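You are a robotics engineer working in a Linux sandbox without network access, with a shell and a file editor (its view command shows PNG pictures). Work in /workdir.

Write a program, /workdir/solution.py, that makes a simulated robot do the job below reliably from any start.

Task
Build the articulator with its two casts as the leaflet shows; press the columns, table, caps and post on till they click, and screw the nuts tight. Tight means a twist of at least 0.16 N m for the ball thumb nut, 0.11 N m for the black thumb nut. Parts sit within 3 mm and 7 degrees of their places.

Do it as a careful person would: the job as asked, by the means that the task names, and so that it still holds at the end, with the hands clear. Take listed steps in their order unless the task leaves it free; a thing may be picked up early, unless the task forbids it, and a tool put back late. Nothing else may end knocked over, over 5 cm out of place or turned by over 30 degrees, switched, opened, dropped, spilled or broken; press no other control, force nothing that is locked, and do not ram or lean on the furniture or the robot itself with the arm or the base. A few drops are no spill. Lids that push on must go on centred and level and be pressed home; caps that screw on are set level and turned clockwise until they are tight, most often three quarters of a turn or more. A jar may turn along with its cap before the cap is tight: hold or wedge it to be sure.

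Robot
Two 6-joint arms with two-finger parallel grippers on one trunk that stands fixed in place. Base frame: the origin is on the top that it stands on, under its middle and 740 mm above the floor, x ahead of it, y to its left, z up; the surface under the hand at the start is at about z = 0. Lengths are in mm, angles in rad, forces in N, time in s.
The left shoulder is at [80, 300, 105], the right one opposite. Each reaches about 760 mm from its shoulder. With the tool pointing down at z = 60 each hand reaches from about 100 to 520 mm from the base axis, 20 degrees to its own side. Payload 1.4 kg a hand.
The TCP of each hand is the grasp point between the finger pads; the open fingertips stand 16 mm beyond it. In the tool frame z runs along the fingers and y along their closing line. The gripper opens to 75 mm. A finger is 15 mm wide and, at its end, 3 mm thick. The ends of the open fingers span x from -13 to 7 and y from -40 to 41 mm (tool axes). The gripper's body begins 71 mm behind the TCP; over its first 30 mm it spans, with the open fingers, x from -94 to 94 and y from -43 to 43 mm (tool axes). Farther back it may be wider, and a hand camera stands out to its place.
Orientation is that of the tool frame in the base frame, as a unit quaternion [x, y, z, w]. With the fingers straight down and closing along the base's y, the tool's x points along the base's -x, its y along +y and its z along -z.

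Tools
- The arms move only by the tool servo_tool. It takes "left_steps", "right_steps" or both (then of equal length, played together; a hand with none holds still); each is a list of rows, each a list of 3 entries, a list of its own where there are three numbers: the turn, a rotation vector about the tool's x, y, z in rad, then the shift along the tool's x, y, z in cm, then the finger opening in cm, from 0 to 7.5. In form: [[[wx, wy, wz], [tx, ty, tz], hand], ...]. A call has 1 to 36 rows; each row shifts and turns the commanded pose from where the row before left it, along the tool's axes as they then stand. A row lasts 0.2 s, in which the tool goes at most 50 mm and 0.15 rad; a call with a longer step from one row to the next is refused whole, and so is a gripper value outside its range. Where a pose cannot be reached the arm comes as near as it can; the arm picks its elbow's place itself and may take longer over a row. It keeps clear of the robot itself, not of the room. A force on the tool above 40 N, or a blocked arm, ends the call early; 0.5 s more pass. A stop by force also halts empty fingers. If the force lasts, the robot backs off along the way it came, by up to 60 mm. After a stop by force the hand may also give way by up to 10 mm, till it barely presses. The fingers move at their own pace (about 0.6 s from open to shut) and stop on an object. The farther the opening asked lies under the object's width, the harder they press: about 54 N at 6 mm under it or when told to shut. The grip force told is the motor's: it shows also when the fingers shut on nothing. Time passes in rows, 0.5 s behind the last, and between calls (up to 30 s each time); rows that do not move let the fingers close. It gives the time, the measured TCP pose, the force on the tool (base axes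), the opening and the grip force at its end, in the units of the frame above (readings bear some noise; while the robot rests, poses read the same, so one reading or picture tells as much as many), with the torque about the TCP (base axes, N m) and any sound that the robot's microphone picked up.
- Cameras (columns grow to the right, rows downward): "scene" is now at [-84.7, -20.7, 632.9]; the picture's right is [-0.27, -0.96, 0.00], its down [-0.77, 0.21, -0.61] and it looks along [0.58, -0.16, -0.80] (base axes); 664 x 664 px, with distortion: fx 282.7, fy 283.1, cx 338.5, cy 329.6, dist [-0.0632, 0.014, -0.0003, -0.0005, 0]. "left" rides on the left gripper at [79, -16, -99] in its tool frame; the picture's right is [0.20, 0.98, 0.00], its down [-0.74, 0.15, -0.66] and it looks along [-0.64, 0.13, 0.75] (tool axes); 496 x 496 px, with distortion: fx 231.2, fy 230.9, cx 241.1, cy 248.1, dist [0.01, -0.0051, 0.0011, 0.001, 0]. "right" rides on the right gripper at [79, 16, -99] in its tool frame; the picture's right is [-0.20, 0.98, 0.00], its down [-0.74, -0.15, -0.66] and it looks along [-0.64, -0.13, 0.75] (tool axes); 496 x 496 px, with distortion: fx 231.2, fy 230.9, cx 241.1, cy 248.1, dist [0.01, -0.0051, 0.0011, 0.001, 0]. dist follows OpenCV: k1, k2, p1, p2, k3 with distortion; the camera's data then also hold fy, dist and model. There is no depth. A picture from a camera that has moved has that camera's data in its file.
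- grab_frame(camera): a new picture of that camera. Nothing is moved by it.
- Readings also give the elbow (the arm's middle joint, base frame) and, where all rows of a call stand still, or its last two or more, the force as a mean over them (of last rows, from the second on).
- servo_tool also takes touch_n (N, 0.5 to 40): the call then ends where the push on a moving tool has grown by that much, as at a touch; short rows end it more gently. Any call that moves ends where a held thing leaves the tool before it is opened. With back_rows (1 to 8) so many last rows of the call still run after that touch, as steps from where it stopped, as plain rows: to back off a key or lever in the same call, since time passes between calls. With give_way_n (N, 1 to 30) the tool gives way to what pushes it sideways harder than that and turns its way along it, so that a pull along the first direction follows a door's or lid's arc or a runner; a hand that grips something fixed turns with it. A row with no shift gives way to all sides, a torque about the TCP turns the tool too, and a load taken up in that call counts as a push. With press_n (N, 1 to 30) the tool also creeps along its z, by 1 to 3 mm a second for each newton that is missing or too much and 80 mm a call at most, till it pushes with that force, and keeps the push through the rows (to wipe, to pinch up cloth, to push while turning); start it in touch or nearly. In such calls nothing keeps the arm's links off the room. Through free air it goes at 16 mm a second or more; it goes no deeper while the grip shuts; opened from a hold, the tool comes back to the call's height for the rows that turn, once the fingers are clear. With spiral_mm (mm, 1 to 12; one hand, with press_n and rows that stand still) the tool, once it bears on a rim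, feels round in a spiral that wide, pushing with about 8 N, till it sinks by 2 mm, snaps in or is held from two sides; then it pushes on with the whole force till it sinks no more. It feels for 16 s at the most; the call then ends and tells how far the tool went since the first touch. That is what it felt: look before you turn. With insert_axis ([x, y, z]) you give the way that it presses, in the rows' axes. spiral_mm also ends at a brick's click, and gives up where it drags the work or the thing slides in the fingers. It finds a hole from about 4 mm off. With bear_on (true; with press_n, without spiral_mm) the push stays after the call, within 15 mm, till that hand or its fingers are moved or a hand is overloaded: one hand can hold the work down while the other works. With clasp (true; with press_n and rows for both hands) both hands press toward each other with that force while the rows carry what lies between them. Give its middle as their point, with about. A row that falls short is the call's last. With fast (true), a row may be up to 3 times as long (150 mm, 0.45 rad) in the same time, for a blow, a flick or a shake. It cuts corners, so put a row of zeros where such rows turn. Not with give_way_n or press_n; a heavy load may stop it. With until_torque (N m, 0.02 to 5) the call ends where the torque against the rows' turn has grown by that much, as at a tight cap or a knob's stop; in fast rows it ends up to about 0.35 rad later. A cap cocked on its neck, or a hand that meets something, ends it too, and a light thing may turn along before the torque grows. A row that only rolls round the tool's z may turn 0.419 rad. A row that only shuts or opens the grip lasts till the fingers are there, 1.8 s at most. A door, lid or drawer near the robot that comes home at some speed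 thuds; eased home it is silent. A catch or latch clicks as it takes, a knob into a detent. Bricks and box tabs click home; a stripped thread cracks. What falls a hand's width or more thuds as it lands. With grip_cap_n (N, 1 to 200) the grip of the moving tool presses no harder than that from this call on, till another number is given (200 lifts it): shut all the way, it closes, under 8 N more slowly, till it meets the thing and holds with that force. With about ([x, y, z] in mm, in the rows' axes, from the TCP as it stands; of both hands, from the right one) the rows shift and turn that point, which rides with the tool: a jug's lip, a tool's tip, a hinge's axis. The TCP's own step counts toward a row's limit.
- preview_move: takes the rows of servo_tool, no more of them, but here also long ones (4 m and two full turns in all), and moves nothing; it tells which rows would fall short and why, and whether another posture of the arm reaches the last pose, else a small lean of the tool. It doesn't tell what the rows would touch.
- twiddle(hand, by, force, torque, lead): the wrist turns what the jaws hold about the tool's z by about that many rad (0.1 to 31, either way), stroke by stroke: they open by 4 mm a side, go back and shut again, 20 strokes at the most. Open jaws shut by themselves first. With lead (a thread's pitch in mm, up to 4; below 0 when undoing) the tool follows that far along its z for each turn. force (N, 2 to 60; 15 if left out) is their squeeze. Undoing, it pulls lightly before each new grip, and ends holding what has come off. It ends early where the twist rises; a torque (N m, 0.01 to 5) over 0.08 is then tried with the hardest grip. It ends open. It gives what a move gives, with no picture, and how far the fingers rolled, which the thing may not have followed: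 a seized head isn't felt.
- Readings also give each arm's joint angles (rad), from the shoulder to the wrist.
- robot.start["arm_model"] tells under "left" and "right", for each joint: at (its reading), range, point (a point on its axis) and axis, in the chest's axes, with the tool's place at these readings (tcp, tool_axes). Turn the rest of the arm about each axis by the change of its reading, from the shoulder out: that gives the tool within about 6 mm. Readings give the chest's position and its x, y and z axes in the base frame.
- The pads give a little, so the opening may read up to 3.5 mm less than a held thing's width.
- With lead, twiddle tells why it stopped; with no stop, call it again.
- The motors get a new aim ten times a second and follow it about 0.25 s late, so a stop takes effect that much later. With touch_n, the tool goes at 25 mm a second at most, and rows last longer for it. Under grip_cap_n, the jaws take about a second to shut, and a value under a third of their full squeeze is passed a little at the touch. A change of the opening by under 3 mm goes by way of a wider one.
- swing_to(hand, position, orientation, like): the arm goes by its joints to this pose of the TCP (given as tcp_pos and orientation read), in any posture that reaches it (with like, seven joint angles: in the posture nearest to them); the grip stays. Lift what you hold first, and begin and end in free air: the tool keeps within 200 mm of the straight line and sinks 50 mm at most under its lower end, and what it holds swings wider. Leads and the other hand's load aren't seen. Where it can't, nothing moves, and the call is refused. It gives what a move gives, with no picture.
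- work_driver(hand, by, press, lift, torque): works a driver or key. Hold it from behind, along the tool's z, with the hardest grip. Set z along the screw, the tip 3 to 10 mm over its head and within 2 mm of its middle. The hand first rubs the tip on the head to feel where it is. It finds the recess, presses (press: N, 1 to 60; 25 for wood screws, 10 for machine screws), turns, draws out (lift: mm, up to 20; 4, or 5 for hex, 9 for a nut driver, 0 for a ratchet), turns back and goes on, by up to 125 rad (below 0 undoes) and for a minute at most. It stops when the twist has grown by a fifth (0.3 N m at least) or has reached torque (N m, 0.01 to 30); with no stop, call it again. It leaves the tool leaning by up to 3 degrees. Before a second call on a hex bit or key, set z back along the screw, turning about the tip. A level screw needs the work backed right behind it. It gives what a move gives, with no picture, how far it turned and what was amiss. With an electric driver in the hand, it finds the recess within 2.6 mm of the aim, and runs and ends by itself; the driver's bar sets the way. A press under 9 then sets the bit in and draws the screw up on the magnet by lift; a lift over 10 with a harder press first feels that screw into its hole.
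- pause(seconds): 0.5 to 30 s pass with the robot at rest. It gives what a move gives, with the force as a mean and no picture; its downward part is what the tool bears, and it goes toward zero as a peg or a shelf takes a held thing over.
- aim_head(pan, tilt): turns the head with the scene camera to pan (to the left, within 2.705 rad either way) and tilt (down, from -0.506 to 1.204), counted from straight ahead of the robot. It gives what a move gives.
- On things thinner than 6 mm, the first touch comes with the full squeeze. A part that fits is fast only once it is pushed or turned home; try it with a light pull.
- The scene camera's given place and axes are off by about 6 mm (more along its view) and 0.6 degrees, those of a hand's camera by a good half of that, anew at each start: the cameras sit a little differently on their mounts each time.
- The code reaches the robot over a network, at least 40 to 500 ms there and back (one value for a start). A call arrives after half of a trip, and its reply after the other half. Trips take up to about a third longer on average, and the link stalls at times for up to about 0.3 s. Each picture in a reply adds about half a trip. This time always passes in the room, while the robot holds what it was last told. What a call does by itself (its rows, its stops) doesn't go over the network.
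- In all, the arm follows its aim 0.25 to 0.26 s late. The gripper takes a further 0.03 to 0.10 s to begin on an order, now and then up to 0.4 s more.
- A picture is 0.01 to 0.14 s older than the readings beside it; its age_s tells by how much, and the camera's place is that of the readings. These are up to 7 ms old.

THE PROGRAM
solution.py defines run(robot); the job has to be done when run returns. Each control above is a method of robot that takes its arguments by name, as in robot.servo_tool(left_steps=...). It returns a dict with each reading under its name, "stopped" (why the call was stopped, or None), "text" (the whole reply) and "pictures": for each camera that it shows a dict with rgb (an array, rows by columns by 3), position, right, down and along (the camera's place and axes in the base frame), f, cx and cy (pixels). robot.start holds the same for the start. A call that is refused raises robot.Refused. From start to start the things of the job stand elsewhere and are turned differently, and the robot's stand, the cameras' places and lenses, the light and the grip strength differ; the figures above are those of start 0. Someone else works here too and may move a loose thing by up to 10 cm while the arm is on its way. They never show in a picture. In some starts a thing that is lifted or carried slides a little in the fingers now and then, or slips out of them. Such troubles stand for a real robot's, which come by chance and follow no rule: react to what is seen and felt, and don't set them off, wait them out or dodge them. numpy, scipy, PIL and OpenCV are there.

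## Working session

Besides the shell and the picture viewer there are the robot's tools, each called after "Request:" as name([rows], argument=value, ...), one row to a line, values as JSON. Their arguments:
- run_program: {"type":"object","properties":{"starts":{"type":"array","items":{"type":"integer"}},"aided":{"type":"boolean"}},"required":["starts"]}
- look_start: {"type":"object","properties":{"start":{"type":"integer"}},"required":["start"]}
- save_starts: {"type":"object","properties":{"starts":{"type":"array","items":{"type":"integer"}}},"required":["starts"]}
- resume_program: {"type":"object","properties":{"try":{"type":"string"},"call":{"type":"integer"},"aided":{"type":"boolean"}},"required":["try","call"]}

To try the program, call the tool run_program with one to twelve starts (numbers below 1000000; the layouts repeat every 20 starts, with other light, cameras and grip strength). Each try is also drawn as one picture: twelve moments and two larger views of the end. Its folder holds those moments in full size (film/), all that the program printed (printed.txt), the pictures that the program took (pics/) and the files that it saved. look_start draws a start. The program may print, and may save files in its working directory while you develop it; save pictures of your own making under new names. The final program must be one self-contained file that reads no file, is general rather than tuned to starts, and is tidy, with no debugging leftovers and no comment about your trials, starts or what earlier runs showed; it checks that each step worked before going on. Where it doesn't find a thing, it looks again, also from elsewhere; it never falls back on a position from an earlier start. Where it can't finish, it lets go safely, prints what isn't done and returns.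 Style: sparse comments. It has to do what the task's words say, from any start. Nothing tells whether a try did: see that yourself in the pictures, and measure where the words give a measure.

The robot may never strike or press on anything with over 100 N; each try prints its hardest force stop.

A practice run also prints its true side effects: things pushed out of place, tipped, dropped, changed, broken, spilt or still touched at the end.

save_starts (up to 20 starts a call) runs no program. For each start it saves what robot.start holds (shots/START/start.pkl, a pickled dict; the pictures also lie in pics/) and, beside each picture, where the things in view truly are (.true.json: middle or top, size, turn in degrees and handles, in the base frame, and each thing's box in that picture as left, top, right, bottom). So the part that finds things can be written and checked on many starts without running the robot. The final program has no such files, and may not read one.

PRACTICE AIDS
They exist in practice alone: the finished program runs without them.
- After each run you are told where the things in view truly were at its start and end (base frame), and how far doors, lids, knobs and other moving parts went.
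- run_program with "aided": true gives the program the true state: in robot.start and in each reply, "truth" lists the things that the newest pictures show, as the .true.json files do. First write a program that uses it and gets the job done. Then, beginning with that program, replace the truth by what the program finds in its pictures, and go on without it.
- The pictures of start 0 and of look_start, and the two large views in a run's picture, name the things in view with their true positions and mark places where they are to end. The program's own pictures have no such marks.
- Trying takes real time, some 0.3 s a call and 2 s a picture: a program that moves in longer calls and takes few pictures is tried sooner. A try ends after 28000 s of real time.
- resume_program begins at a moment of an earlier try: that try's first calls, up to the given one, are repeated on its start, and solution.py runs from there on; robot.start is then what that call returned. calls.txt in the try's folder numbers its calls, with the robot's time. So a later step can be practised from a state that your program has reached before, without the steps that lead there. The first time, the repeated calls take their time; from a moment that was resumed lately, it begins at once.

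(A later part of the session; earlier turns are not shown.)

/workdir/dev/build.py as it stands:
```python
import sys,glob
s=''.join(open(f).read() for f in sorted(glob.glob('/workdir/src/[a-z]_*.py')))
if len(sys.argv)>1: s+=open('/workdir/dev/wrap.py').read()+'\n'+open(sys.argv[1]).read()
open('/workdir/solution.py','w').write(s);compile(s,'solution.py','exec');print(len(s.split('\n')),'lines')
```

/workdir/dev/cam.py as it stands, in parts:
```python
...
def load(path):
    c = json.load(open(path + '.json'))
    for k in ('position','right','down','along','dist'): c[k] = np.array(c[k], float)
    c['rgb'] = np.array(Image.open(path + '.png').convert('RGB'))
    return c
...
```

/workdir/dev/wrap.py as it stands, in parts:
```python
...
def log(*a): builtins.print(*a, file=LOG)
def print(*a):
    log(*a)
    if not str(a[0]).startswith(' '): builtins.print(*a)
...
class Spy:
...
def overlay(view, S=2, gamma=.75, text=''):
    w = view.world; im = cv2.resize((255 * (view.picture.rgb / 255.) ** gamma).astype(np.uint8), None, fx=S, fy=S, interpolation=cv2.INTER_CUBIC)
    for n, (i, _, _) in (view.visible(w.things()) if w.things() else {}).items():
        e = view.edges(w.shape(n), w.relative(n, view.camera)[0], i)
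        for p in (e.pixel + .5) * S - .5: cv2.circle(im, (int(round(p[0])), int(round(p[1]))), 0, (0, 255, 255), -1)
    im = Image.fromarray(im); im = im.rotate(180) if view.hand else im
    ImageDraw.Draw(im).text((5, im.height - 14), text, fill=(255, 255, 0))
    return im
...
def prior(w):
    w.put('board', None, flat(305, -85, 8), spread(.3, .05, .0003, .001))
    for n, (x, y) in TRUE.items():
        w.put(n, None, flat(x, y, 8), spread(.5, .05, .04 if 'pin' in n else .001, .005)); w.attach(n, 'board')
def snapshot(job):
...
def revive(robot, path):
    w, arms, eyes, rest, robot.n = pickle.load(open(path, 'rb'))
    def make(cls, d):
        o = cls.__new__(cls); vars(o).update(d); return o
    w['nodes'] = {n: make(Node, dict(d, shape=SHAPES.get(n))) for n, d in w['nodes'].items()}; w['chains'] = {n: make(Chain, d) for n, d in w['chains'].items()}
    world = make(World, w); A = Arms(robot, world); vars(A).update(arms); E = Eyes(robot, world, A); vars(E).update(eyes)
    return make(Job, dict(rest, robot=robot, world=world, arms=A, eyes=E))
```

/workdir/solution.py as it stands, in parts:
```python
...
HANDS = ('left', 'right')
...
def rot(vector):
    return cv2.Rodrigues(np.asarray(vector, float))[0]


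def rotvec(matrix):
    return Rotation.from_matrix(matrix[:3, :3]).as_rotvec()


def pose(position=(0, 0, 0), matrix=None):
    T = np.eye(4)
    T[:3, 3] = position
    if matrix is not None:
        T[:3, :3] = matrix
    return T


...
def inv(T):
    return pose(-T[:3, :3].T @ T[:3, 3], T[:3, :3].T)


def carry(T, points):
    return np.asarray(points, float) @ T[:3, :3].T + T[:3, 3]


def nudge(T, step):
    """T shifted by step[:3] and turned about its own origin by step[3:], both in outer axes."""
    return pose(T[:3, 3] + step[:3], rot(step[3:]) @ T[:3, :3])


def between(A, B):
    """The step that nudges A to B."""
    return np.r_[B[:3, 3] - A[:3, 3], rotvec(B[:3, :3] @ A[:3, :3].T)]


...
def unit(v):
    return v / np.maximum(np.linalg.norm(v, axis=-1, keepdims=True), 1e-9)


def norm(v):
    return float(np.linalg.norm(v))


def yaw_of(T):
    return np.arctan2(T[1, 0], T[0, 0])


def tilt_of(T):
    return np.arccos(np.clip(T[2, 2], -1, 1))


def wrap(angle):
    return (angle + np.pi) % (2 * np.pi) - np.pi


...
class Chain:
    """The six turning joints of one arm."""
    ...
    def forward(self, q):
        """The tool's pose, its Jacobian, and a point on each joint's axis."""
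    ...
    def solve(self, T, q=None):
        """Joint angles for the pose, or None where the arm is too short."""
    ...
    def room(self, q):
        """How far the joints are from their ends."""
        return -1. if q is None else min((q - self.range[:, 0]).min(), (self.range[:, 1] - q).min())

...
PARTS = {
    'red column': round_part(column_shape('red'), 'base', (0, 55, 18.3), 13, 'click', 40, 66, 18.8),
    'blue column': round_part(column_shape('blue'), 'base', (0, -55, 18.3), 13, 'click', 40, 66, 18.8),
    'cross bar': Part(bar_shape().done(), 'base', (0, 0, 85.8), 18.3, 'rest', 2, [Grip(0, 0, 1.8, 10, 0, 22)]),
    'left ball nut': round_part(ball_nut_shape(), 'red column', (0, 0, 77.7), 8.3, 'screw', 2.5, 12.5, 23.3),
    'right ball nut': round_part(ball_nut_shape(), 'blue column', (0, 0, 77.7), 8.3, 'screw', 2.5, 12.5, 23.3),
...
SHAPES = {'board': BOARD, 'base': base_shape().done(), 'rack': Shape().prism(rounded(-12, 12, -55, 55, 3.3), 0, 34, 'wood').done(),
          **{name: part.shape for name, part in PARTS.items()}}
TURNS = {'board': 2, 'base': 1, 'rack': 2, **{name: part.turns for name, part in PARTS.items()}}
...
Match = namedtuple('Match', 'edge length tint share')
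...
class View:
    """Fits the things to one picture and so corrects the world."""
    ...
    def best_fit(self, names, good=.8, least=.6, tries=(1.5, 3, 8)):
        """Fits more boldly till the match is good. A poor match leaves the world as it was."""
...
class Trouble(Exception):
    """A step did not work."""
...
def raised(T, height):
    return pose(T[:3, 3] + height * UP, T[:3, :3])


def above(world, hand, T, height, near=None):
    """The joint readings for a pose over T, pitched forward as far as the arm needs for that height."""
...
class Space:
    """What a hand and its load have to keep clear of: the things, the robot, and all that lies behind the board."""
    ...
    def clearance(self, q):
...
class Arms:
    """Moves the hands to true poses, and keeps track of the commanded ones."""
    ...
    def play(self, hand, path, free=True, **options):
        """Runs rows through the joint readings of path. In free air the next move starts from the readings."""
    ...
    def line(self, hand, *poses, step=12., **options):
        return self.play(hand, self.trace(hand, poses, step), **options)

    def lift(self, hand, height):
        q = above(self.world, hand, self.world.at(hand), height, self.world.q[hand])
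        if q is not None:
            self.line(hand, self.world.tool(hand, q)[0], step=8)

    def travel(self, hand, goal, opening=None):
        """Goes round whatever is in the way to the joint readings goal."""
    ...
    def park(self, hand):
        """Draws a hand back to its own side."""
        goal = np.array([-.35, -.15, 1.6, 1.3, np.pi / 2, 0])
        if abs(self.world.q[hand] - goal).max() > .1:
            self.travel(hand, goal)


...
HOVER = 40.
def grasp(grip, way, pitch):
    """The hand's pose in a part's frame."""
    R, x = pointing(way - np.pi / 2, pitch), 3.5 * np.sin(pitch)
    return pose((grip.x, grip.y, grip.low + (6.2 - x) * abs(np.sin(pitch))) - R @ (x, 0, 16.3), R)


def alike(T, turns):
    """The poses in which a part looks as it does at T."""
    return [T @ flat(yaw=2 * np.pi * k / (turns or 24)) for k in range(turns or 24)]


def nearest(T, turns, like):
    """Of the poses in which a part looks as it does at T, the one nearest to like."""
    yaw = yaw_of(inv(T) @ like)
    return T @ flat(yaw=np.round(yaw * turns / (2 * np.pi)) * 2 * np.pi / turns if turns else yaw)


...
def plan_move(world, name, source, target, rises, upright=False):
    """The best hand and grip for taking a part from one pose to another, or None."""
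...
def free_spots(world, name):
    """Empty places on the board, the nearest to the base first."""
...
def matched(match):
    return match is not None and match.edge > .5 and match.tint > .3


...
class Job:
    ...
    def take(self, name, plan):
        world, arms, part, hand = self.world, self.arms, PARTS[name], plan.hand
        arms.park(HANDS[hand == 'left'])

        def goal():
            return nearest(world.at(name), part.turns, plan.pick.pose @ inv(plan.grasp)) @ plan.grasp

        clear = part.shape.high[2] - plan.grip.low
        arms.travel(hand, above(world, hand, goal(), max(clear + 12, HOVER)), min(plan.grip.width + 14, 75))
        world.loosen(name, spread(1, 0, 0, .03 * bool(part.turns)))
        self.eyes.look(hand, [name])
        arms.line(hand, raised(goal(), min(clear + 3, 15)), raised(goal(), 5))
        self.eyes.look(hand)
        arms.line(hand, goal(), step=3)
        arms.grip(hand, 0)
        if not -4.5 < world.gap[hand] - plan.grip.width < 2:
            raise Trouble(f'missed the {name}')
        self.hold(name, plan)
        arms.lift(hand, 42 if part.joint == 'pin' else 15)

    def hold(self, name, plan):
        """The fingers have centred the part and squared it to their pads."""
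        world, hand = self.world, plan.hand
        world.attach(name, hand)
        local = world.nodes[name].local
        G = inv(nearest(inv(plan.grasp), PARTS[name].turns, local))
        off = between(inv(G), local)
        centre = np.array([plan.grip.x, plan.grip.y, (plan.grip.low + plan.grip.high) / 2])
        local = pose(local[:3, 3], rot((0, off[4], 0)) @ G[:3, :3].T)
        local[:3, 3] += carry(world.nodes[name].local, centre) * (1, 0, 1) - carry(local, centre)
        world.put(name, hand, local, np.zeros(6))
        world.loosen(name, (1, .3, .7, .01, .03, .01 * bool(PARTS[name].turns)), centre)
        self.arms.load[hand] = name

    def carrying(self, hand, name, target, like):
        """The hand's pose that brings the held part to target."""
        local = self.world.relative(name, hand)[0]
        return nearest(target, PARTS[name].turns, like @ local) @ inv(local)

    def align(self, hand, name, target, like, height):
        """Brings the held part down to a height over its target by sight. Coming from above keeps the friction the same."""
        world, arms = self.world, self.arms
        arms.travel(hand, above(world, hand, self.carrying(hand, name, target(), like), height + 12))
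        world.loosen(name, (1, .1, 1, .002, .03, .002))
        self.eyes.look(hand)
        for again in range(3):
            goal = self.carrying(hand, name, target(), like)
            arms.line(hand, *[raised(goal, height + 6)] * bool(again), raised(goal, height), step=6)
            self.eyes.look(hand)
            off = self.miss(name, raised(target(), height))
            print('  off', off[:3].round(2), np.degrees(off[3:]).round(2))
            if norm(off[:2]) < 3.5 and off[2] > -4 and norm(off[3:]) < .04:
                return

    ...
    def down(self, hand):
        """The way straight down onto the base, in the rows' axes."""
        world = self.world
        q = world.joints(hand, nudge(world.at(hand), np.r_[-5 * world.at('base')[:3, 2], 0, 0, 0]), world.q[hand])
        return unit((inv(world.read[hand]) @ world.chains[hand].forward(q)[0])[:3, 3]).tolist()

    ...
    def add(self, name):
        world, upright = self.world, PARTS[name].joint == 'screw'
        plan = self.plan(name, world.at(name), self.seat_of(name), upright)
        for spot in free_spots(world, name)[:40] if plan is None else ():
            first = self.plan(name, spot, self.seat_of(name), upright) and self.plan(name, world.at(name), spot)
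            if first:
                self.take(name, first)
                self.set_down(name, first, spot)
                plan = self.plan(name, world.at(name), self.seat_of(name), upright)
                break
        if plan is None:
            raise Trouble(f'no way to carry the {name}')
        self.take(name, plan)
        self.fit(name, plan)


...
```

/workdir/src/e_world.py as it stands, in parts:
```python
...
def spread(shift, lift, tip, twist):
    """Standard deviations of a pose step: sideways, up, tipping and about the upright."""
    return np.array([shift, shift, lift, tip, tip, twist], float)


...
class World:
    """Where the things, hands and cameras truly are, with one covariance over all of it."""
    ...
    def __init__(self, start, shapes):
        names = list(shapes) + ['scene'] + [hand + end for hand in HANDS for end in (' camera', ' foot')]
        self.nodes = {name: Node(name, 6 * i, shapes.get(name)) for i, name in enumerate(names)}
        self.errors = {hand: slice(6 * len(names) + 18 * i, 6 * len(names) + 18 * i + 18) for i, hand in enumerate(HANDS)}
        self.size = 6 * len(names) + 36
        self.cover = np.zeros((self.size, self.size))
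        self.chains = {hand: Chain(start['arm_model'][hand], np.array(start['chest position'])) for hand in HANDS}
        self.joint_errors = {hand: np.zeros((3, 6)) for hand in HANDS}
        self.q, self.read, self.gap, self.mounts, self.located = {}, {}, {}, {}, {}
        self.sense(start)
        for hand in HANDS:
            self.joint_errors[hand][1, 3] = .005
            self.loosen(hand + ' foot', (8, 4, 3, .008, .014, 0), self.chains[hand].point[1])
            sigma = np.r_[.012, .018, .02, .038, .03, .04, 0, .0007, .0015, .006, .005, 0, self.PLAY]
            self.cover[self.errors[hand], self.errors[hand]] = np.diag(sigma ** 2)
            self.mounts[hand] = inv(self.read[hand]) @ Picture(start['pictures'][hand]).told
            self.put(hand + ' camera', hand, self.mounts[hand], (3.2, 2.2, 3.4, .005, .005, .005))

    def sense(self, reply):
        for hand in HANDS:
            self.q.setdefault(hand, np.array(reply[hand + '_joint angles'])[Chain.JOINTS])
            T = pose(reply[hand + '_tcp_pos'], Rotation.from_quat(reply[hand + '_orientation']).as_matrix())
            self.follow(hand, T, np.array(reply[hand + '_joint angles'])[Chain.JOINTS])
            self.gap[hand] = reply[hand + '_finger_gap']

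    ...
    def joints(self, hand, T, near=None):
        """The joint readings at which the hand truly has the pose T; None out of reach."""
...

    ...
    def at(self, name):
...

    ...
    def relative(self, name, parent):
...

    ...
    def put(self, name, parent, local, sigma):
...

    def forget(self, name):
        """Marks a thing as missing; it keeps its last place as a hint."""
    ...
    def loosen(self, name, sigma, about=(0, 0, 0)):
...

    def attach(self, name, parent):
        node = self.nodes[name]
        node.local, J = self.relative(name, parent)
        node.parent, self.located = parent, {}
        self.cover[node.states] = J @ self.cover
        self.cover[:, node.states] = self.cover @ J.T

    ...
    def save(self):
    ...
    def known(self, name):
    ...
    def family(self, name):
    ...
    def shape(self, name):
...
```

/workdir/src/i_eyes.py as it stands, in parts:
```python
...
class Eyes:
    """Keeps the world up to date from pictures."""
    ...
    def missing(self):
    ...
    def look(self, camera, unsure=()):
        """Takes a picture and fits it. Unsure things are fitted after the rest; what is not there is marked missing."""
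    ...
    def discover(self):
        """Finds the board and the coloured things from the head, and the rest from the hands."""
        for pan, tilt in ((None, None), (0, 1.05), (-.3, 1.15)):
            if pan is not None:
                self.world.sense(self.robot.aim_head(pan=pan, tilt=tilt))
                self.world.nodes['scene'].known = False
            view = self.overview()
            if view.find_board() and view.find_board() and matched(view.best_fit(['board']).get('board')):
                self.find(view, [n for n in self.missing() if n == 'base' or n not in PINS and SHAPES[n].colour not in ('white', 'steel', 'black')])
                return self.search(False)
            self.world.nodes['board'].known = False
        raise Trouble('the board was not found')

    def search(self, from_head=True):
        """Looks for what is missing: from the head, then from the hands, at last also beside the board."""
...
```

```bash
cd /workdir && python3 - <<'E'
s=open('src/e_world.py').read()
s=s.replace('''    def attach(self''','''    def loosen_alone(self, name, sigma):
        """Loosens a thing without what lies on it."""
        children = [n for n, node in self.nodes.items() if node.parent == name]
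        for child in children:
            self.attach(child, None)
        self.loosen(name, sigma)
        for child in children:
            self.attach(child, name)

    def attach(self''')
open('src/e_world.py','w').write(s)
s=open('src/i_eyes.py').read()
s=s.replace('''                return self.search(False)
''','''                self.world.loosen_alone('board', spread(3, 1, 0, .01))
                for name in self.world.family('board')[1:]:
                    self.world.loosen(name, spread(1.5, 0, 0, .03 * bool(TURNS[name])))
                return self.search(False)
''')
open('src/i_eyes.py','w').write(s)
E
cat > src/j_job.py <<'E'


# ---------------------------------------------------------------- the job

class Job:
    def __init__(self, robot):
        self.robot, self.world = robot, World(robot.start, SHAPES)
        self.arms = Arms(robot, self.world)
        self.eyes = Eyes(robot, self.world, self.arms)

    def begin(self):
        world, arms = self.world, self.arms
        for hand in HANDS:
            View(world, hand, self.robot.start['pictures'][hand]).best_fit([hand])
            arms.play(hand, [world.q[hand] - np.eye(6)[1] * lift for lift in (.03, .08, .16, .25)])
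        self.eyes.discover()

    def seat_of(self, name):
        return self.world.at(PARTS[name].on) @ pose(PARTS[name].seat)

    def miss(self, name, target=None):
        """How far a part is from its seat, or from another target."""
        T = self.world.at(name)
        return between(nearest(self.seat_of(name) if target is None else target, PARTS[name].turns, T), T)

    def on_peg(self, name):
        if not (self.world.known(name) and self.world.known(PARTS[name].on)):
            return False
        off = self.miss(name)
        return norm(off[:2]) < 2.5 and off[2] < PARTS[name].depth and norm(off[3:]) < .1

    def in_place(self, name):
        if PARTS[name].joint in ('click', 'screw'):
            return name in self.eyes.fast
        return self.on_peg(name) and self.miss(name)[2] < 5

    def plan(self, name, source, target):
        part = PARTS[name]
        return plan_move(self.world, name, source, target, (42 if part.joint == 'pin' else 15, part.depth + 8))

    def reach(self, name, hand, grip, G, like):
        """Brings the open fingers round a part by sight."""
        world, arms, part = self.world, self.arms, PARTS[name]
        arms.park(HANDS[hand == 'left'])

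        def goal():
            if not world.known(name) or norm(world.at(name)[:3, 3] - (like @ inv(G))[:3, 3]) > 12:
                raise Trouble(f'the {name} is not where it was')
            return nearest(world.at(name), part.turns, like @ inv(G)) @ G

        clear = part.shape.high[2] - grip.low
        arms.travel(hand, above(world, hand, goal(), max(clear + 12, HOVER)), min(grip.width + 14, 75))
        world.loosen(name, spread(1, 0, 0, .03 * bool(part.turns)) * (world.nodes[name].parent == 'board'))
        if not matched(self.eyes.look(hand, [name]).matches.get(name)) and world.known(name):
            world.forget(name)
        arms.line(hand, raised(goal(), min(clear + 3, 15)), raised(goal(), 5))
        self.eyes.look(hand)
        arms.line(hand, goal(), step=3)

    def take(self, name, plan):
        world, arms, hand = self.world, self.arms, plan.hand
        self.reach(name, hand, plan.grip, plan.grasp, plan.pick.pose)
        arms.grip(hand, 0)
        if not -4.5 < world.gap[hand] - plan.grip.width < 2:
            world.loosen(name, spread(4, 0, 0, .1 * bool(TURNS[name])))
            raise Trouble(f'missed the {name}')
        self.hold(name, plan)
        arms.lift(hand, 42 if PARTS[name].joint == 'pin' else 15)

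    def hold(self, name, plan):
        """The fingers have centred the part and squared it to their pads."""
        world, hand = self.world, plan.hand
        world.attach(name, hand)
        local = world.nodes[name].local
        G = inv(nearest(inv(plan.grasp), PARTS[name].turns, local))
        off = between(inv(G), local)
        centre = np.array([plan.grip.x, plan.grip.y, (plan.grip.low + plan.grip.high) / 2])
        local = pose(local[:3, 3], rot((0, off[4], 0)) @ G[:3, :3].T)
        local[:3, 3] += carry(world.nodes[name].local, centre) * (1, 0, 1) - carry(local, centre)
        world.put(name, hand, local, np.zeros(6))
        world.loosen(name, (1, .3, .7, .01, .03, .01 * bool(PARTS[name].turns)), centre)
        self.arms.load[hand] = name

    def carrying(self, hand, name, target, like):
        """The hand's pose that brings the held part to target."""
        local = self.world.relative(name, hand)[0]
        return nearest(target, PARTS[name].turns, like @ local) @ inv(local)

    def align(self, hand, name, target, like, height):
        """Brings the held part down to a height over its target by sight. Coming from above keeps the friction the same."""
        world, arms = self.world, self.arms
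        arms.travel(hand, above(world, hand, self.carrying(hand, name, target(), like), height + 12))
        world.loosen(name, (1, .1, 1, .002, .03, .002))
        self.eyes.look(hand)
        for again in range(3):
            goal = self.carrying(hand, name, target(), like)
            arms.line(hand, *[raised(goal, height + 6)] * bool(again), raised(goal, height), step=6)
            self.eyes.look(hand)
            off = self.miss(name, raised(target(), height))
            print('  off', off[:3].round(2), np.degrees(off[3:]).round(2), 'in hand', world.nodes[name].local[:3, 3], np.degrees(tilt_of(world.nodes[name].local)).round(1))
            if norm(off[:2]) < 3.5 and off[2] > -4 and norm(off[3:]) < .04:
                return

    def release(self, hand, name, parent, grip):
        world, arms = self.world, self.arms
        arms.load[hand] = None
        world.attach(name, parent)
        world.loosen(name, spread(.7, 1.5, .02, .02))
        arms.grip(hand, grip.width + 8)
        arms.lift(hand, PARTS[name].shape.high[2] - grip.low + 8)
        self.eyes.look(hand, [name])

    def set_down(self, name, plan, spot):
        arms, hand = self.arms, plan.hand
        self.align(hand, name, lambda: spot, plan.place.pose, 6)
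        arms.line(hand, raised(self.carrying(hand, name, spot, plan.place.pose), -1), step=2, free=False)
        self.release(hand, name, 'board', plan.grip)

    def down(self, hand):
        """The way straight down onto the base, in the rows' axes."""
        world = self.world
        q = world.joints(hand, nudge(world.at(hand), np.r_[-5 * world.at('base')[:3, 2], 0, 0, 0]), world.q[hand])
        return unit((inv(world.read[hand]) @ world.chains[hand].forward(q)[0])[:3, 3]).tolist()

    def fit(self, name, plan):
        world, arms, part, hand = self.world, self.arms, PARTS[name], plan.hand
        self.align(hand, name, lambda: self.seat_of(name), plan.place.pose, part.depth + 7)
        goal = self.carrying(hand, name, self.seat_of(name), plan.place.pose)
        reply = arms.line(hand, raised(goal, part.depth + 2), raised(goal, 2 if part.joint == 'screw' else -4), step=2.5, free=False, touch_n=14)
        print('  lowered', self.miss(name))
        world.loosen('base', spread(.3, 0, 0, .004))
        self.eyes.look(hand)
        print('  seen', self.miss(name))
        if part.joint == 'click' and 'heard' not in reply['text']:
            reply = arms.line(hand, raised(goal, -12), step=2, free=False)
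            print('  pressed', self.miss(name))
        arms.line(hand, raised(goal, max(self.miss(name)[2], 0)), step=4, free=False)
        self.release(hand, name, part.on, plan.grip)
        print('  ends', world.nodes[name].local[:3, 3], np.degrees(rotvec(world.nodes[name].local)))
        if part.joint == 'click' and 'heard' in reply['text']:
            self.fasten(name)

    def fasten(self, name):
        world, part = self.world, PARTS[name]
        world.put(name, part.on, pose(part.seat), spread(.15, .3, .003, 0))
        self.eyes.fast.add(name)

    def twisting(self, name):
        """The hand that can turn farthest about a nut, and its poses from the first to the last of a stroke."""
        world, grip, best = self.world, PARTS[name].grips[0], (None, [])
        for hand in HANDS:
            space, chain, run = Space(world, hand, grip.width + 12, without=[name], alone=True), world.chains[hand], []
            poses = [T @ grasp(grip, np.pi / 2, 0) for T in alike(world.at(name), 0)[::-1]]
            free = [chain.room(q) > .04 and space.clearance(q) > 1 for q in (world.joints(hand, T) for T in poses)]
            for T, ok in list(zip(poses, free)) * 2:
                run = run + [T] if ok else []
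                best = (hand, run) if len(run) > len(best[1]) else best
        return best

    def add(self, name):
        world = self.world
        if not (PARTS[name].joint == 'screw' and self.on_peg(name)):
            plan = self.plan(name, world.at(name), self.seat_of(name))
            for spot in free_spots(world, name)[:40] if plan is None else ():
                first = self.plan(name, spot, self.seat_of(name)) and self.plan(name, world.at(name), spot)
                if first:
                    self.take(name, first)
                    return self.set_down(name, first, spot)
            if plan is None:
                raise Trouble(f'no way to carry the {name}')
            self.take(name, plan)
            return self.fit(name, plan)
        self.screw(name)

    def recover(self):
        for hand in HANDS:
            if not self.arms.load[hand] and self.arms.opening[hand] == 0:
                self.arms.grip(hand, self.world.gap[hand] + 12)
                self.arms.lift(hand, 30)

    def work(self, names, troubles=4):
        while troubles:
            try:
                self.eyes.search()
                name = next((n for n in names if not self.in_place(n)), None)
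                if name is None:
                    return
                print(name)
                self.add(name)
            except Trouble as trouble:
                print(trouble)
                troubles -= 1
                self.recover()
E
cat >> dev/wrap.py <<'E'
START = int(os.getcwd().rsplit('start', 1)[1]) if 'start' in os.getcwd() else -1
_add = Job.add
def add(self, name):
    snapshot(self); self.tries = getattr(self, 'tries', {}); self.tries[name] = self.tries.get(name, 0) + 1
    if self.tries[name] > 4: raise RuntimeError('too many tries')
    return _add(self, name)
Job.add = add
_plan = Job.plan
def plan(self, name, *a):
    t = time.process_time(); p = _plan(self, name, *a)
    log(f'  plan {time.process_time() - t:.1f}s', p and f"{p.hand} c{p.cost:.2f} grip{PARTS[name].grips.index(p.grip)} pitch {np.degrees(np.arccos(-p.grasp[2,2])):.0f} yaws {np.degrees(wrap(yaw_of(p.pick.pose)+np.pi)):.0f} {np.degrees(wrap(yaw_of(p.place.pose)+np.pi)):.0f}")
    return p
Job.plan = plan
_find = Eyes.find
def find(self, view, names, *a):
    t = time.process_time(); was = self.missing(); _find(self, view, names, *a); w = self.world
    if was:
        log(f'  FIND {time.process_time() - t:.1f}s', {n: (np.round(w.relative(n, 'board')[0][:2, 3] + (305, -85)).astype(int).tolist(), np.round(view.matches[n], 2).tolist()) for n in was if n not in self.missing()}, 'still', self.missing())
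        overlay(view, text='find').save(f'ov/{self.robot.n:04d}f.jpg', quality=88)
Eyes.find = find
def state(job, n):
    w = job.world; B = w.relative('base', 'board')[0]
    print('  nut', w.nodes[n].local[:3, 3], 'base', B[:2, 3], np.degrees(yaw_of(B)).round(2))
E
sed -i "s/w\['chains'\] = {n: make(Chain, d) for n, d in w\['chains'\].items()}$/&; w['located'] = {}/" dev/wrap.py
cat > dev/m4.py <<'E'
def screw(self, n):
    w, A, E, robot = self.world, self.arms, self.eyes, self.robot
    h, run = self.twisting(n); grip = PARTS[n].grips[0]; G = grasp(grip, np.pi / 2, 0)
    print('  range', h, len(run), [round(np.degrees(wrap(yaw_of(T) + np.pi))) for T in (run[0], run[-1])])
    goal = lambda like: nearest(w.at(n), 0, like @ inv(G)) @ G
    def check():
        w.loosen(n, spread(.1, 1.5, .003, 0)); w.loosen('base', spread(1, 0, 0, .02)); E.look(h, [n]); state(self, n)
    if START % 2 == 0:
        self.reach(n, h, grip, G, run[len(run) // 2])
        for i in range(4):
            r = robot.twiddle(hand=h, by=6.28 * (1 + (i > 0)), force=15, torque=.2, lead=1.0); w.sense(r); A.aim[h] = w.read[h]; A.opening[h] = w.gap[h]
            check(); print('  hand in nut', (inv(w.at(n)) @ w.at(h))[:3, 3])
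            A.line(h, goal(run[len(run) // 2]), step=18)
    else:
        run = run[max(len(run) // 2 - 5, 0):][:11]
        self.reach(n, h, grip, G, run[0])
        for i in range(12):
            A.grip(h, 0, grip_cap_n=25)
            poses = [raised(goal(T), -2) for T in run]
            r = A.line(h, *poses, step=18, free=False, until_torque=.25)
            A.grip(h, grip.width + 10)
            A.line(h, *[goal(T) for T in run[::-1] if wrap(yaw_of(T) - yaw_of(w.at(h))) % (2 * np.pi) < 3], goal(run[0]), step=18)
            check()
            A.line(h, goal(run[0]))
    A.lift(h, 40)
    self.fasten(n)
Job.screw = screw
def run(robot):
    robot = Spy(robot)
    try:
        job = Job(robot); job.begin()
        job.work(list(PARTS)[:4] if START < 6 else list(PARTS)[5:11])
        snapshot(job)
    except Exception:
        print(traceback.format_exc())
E
python3 dev/build.py dev/m4.py; cat > dev/sim.py <<'E'
"""Offline smoke test: a kinematic robot without pictures (looks are skipped)."""
import sys,os;os.environ['OMP_NUM_THREADS']='1'
os.makedirs('/tmp/sim_start'+sys.argv[1],exist_ok=True);os.chdir('/tmp/sim_start'+sys.argv[1])
exec(compile(open('/workdir/solution.py').read(),'solution.py','exec'))
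class Fake:
    class Refused(Exception): pass
    def __init__(s,st):
        s.start=st;s.r={k:v for k,v in st.items() if k!='pictures'};s.T={h:pose(st[h+'_tcp_pos'],Rotation.from_quat(st[h+'_orientation']).as_matrix()) for h in HANDS};s.t=0
        s.ch={h:Chain(st['arm_model'][h],np.array(st['chest position'])) for h in HANDS};s.q={h:np.array(st[h+'_joint angles'])[Chain.JOINTS] for h in HANDS}
    def servo_tool(s,**k):
        for h in HANDS:
            rows=k.get(h+'_steps',[]);assert len(rows)<=36
            for w,t,g in rows:
                assert norm(w)<=.15 or k.get('fast') or (norm(t)==0 and w[0]==w[1]==0 and abs(w[2])<.419);assert norm(t)<=5
                s.T[h]=s.T[h]@pose(np.array(t)*10,rot(w));s.q[h]=s.ch[h].solve(s.T[h],s.q[h]);s.t+=.2
                assert s.ch[h].room(s.q[h])>-.02,s.q[h]
                s.r[h+'_finger_gap']=g*10 if g else WIDTH[0]
            q=np.insert(s.q[h],2,0);s.r.update({h+'_tcp_pos':s.T[h][:3,3].round(1).tolist(),h+'_orientation':Rotation.from_matrix(s.T[h][:3,:3]).as_quat().tolist(),h+'_joint angles':q.tolist()})
        s.t+=.7;return dict(s.r,time=s.t,stopped=None,text='heard: snap' if 'touch_n' in k else '')
    def twiddle(s,**k): return dict(s.r,time=s.t,stopped=None,text='')
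WIDTH=[0]
_reach=Job.reach
def reach(self,name,hand,grip,*a,**k): WIDTH[0]=grip.width-1;return _reach(self,name,hand,grip,*a,**k)
Job.reach=reach
class V: pass
def nolook(self,camera,unsure=()):
    v=V();v.matches={n:Match(1,100,1,1) for n in SHAPES};return v
Eyes.look=nolook
Eyes.discover=lambda self:prior(self.world)
t0=time.time();F=Fake(pickle.load(open(f'/workdir/shots/{sys.argv[1]}/start.pkl','rb')));run(F);builtins.print('cpu',round(time.time()-t0),'sim',round(F.t))
E
python3 dev/sim.py 1 & python3 dev/sim.py 6 > /tmp/o2; wait; cat /tmp/o2; grep -E "plan|range" /tmp/sim_start[16]/log.txt
```

```text
1729 lines
red column
blue column
cross bar
left ball nut
left ball nut
cpu 11 sim 257
green plate
incisal table
lower cast
wax bite
upper cast
orange plate
cpu 11 sim 111
/tmp/sim_start1/log.txt:  plan 2.1s left c0.33 grip0 pitch 8 yaws -75 -60
/tmp/sim_start1/log.txt:  plan 1.8s left c0.57 grip0 pitch 24 yaws 0 -60
/tmp/sim_start1/log.txt:  plan 0.3s right c0.25 grip0 pitch 8 yaws 90 90
/tmp/sim_start1/log.txt:  plan 0.9s left c0.32 grip0 pitch 16 yaws -30 -60
/tmp/sim_start1/log.txt:  range right 16 [165, -60]
/tmp/sim_start6/log.txt:  plan 1.1s right c0.20 grip0 pitch 0 yaws 0 0
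/tmp/sim_start6/log.txt:  plan 0.6s left c0.05 grip0 pitch 0 yaws -30 -60
/tmp/sim_start6/log.txt:  plan 0.9s right c0.28 grip0 pitch 0 yaws 0 0
/tmp/sim_start6/log.txt:  plan 1.3s right c0.42 grip0 pitch 16 yaws 20 20
/tmp/sim_start6/log.txt:  plan 0.8s right c0.31 grip0 pitch 0 yaws 0 -0
/tmp/sim_start6/log.txt:orange plate
/tmp/sim_start6/log.txt:  plan 1.3s right c0.51 grip1 pitch 8 yaws 90 90
```

```bash
cd /workdir; (top -b -d 60 -n 30 | grep -A9 "PID" > /tmp/top.txt &)
```

```text
(no output)
```

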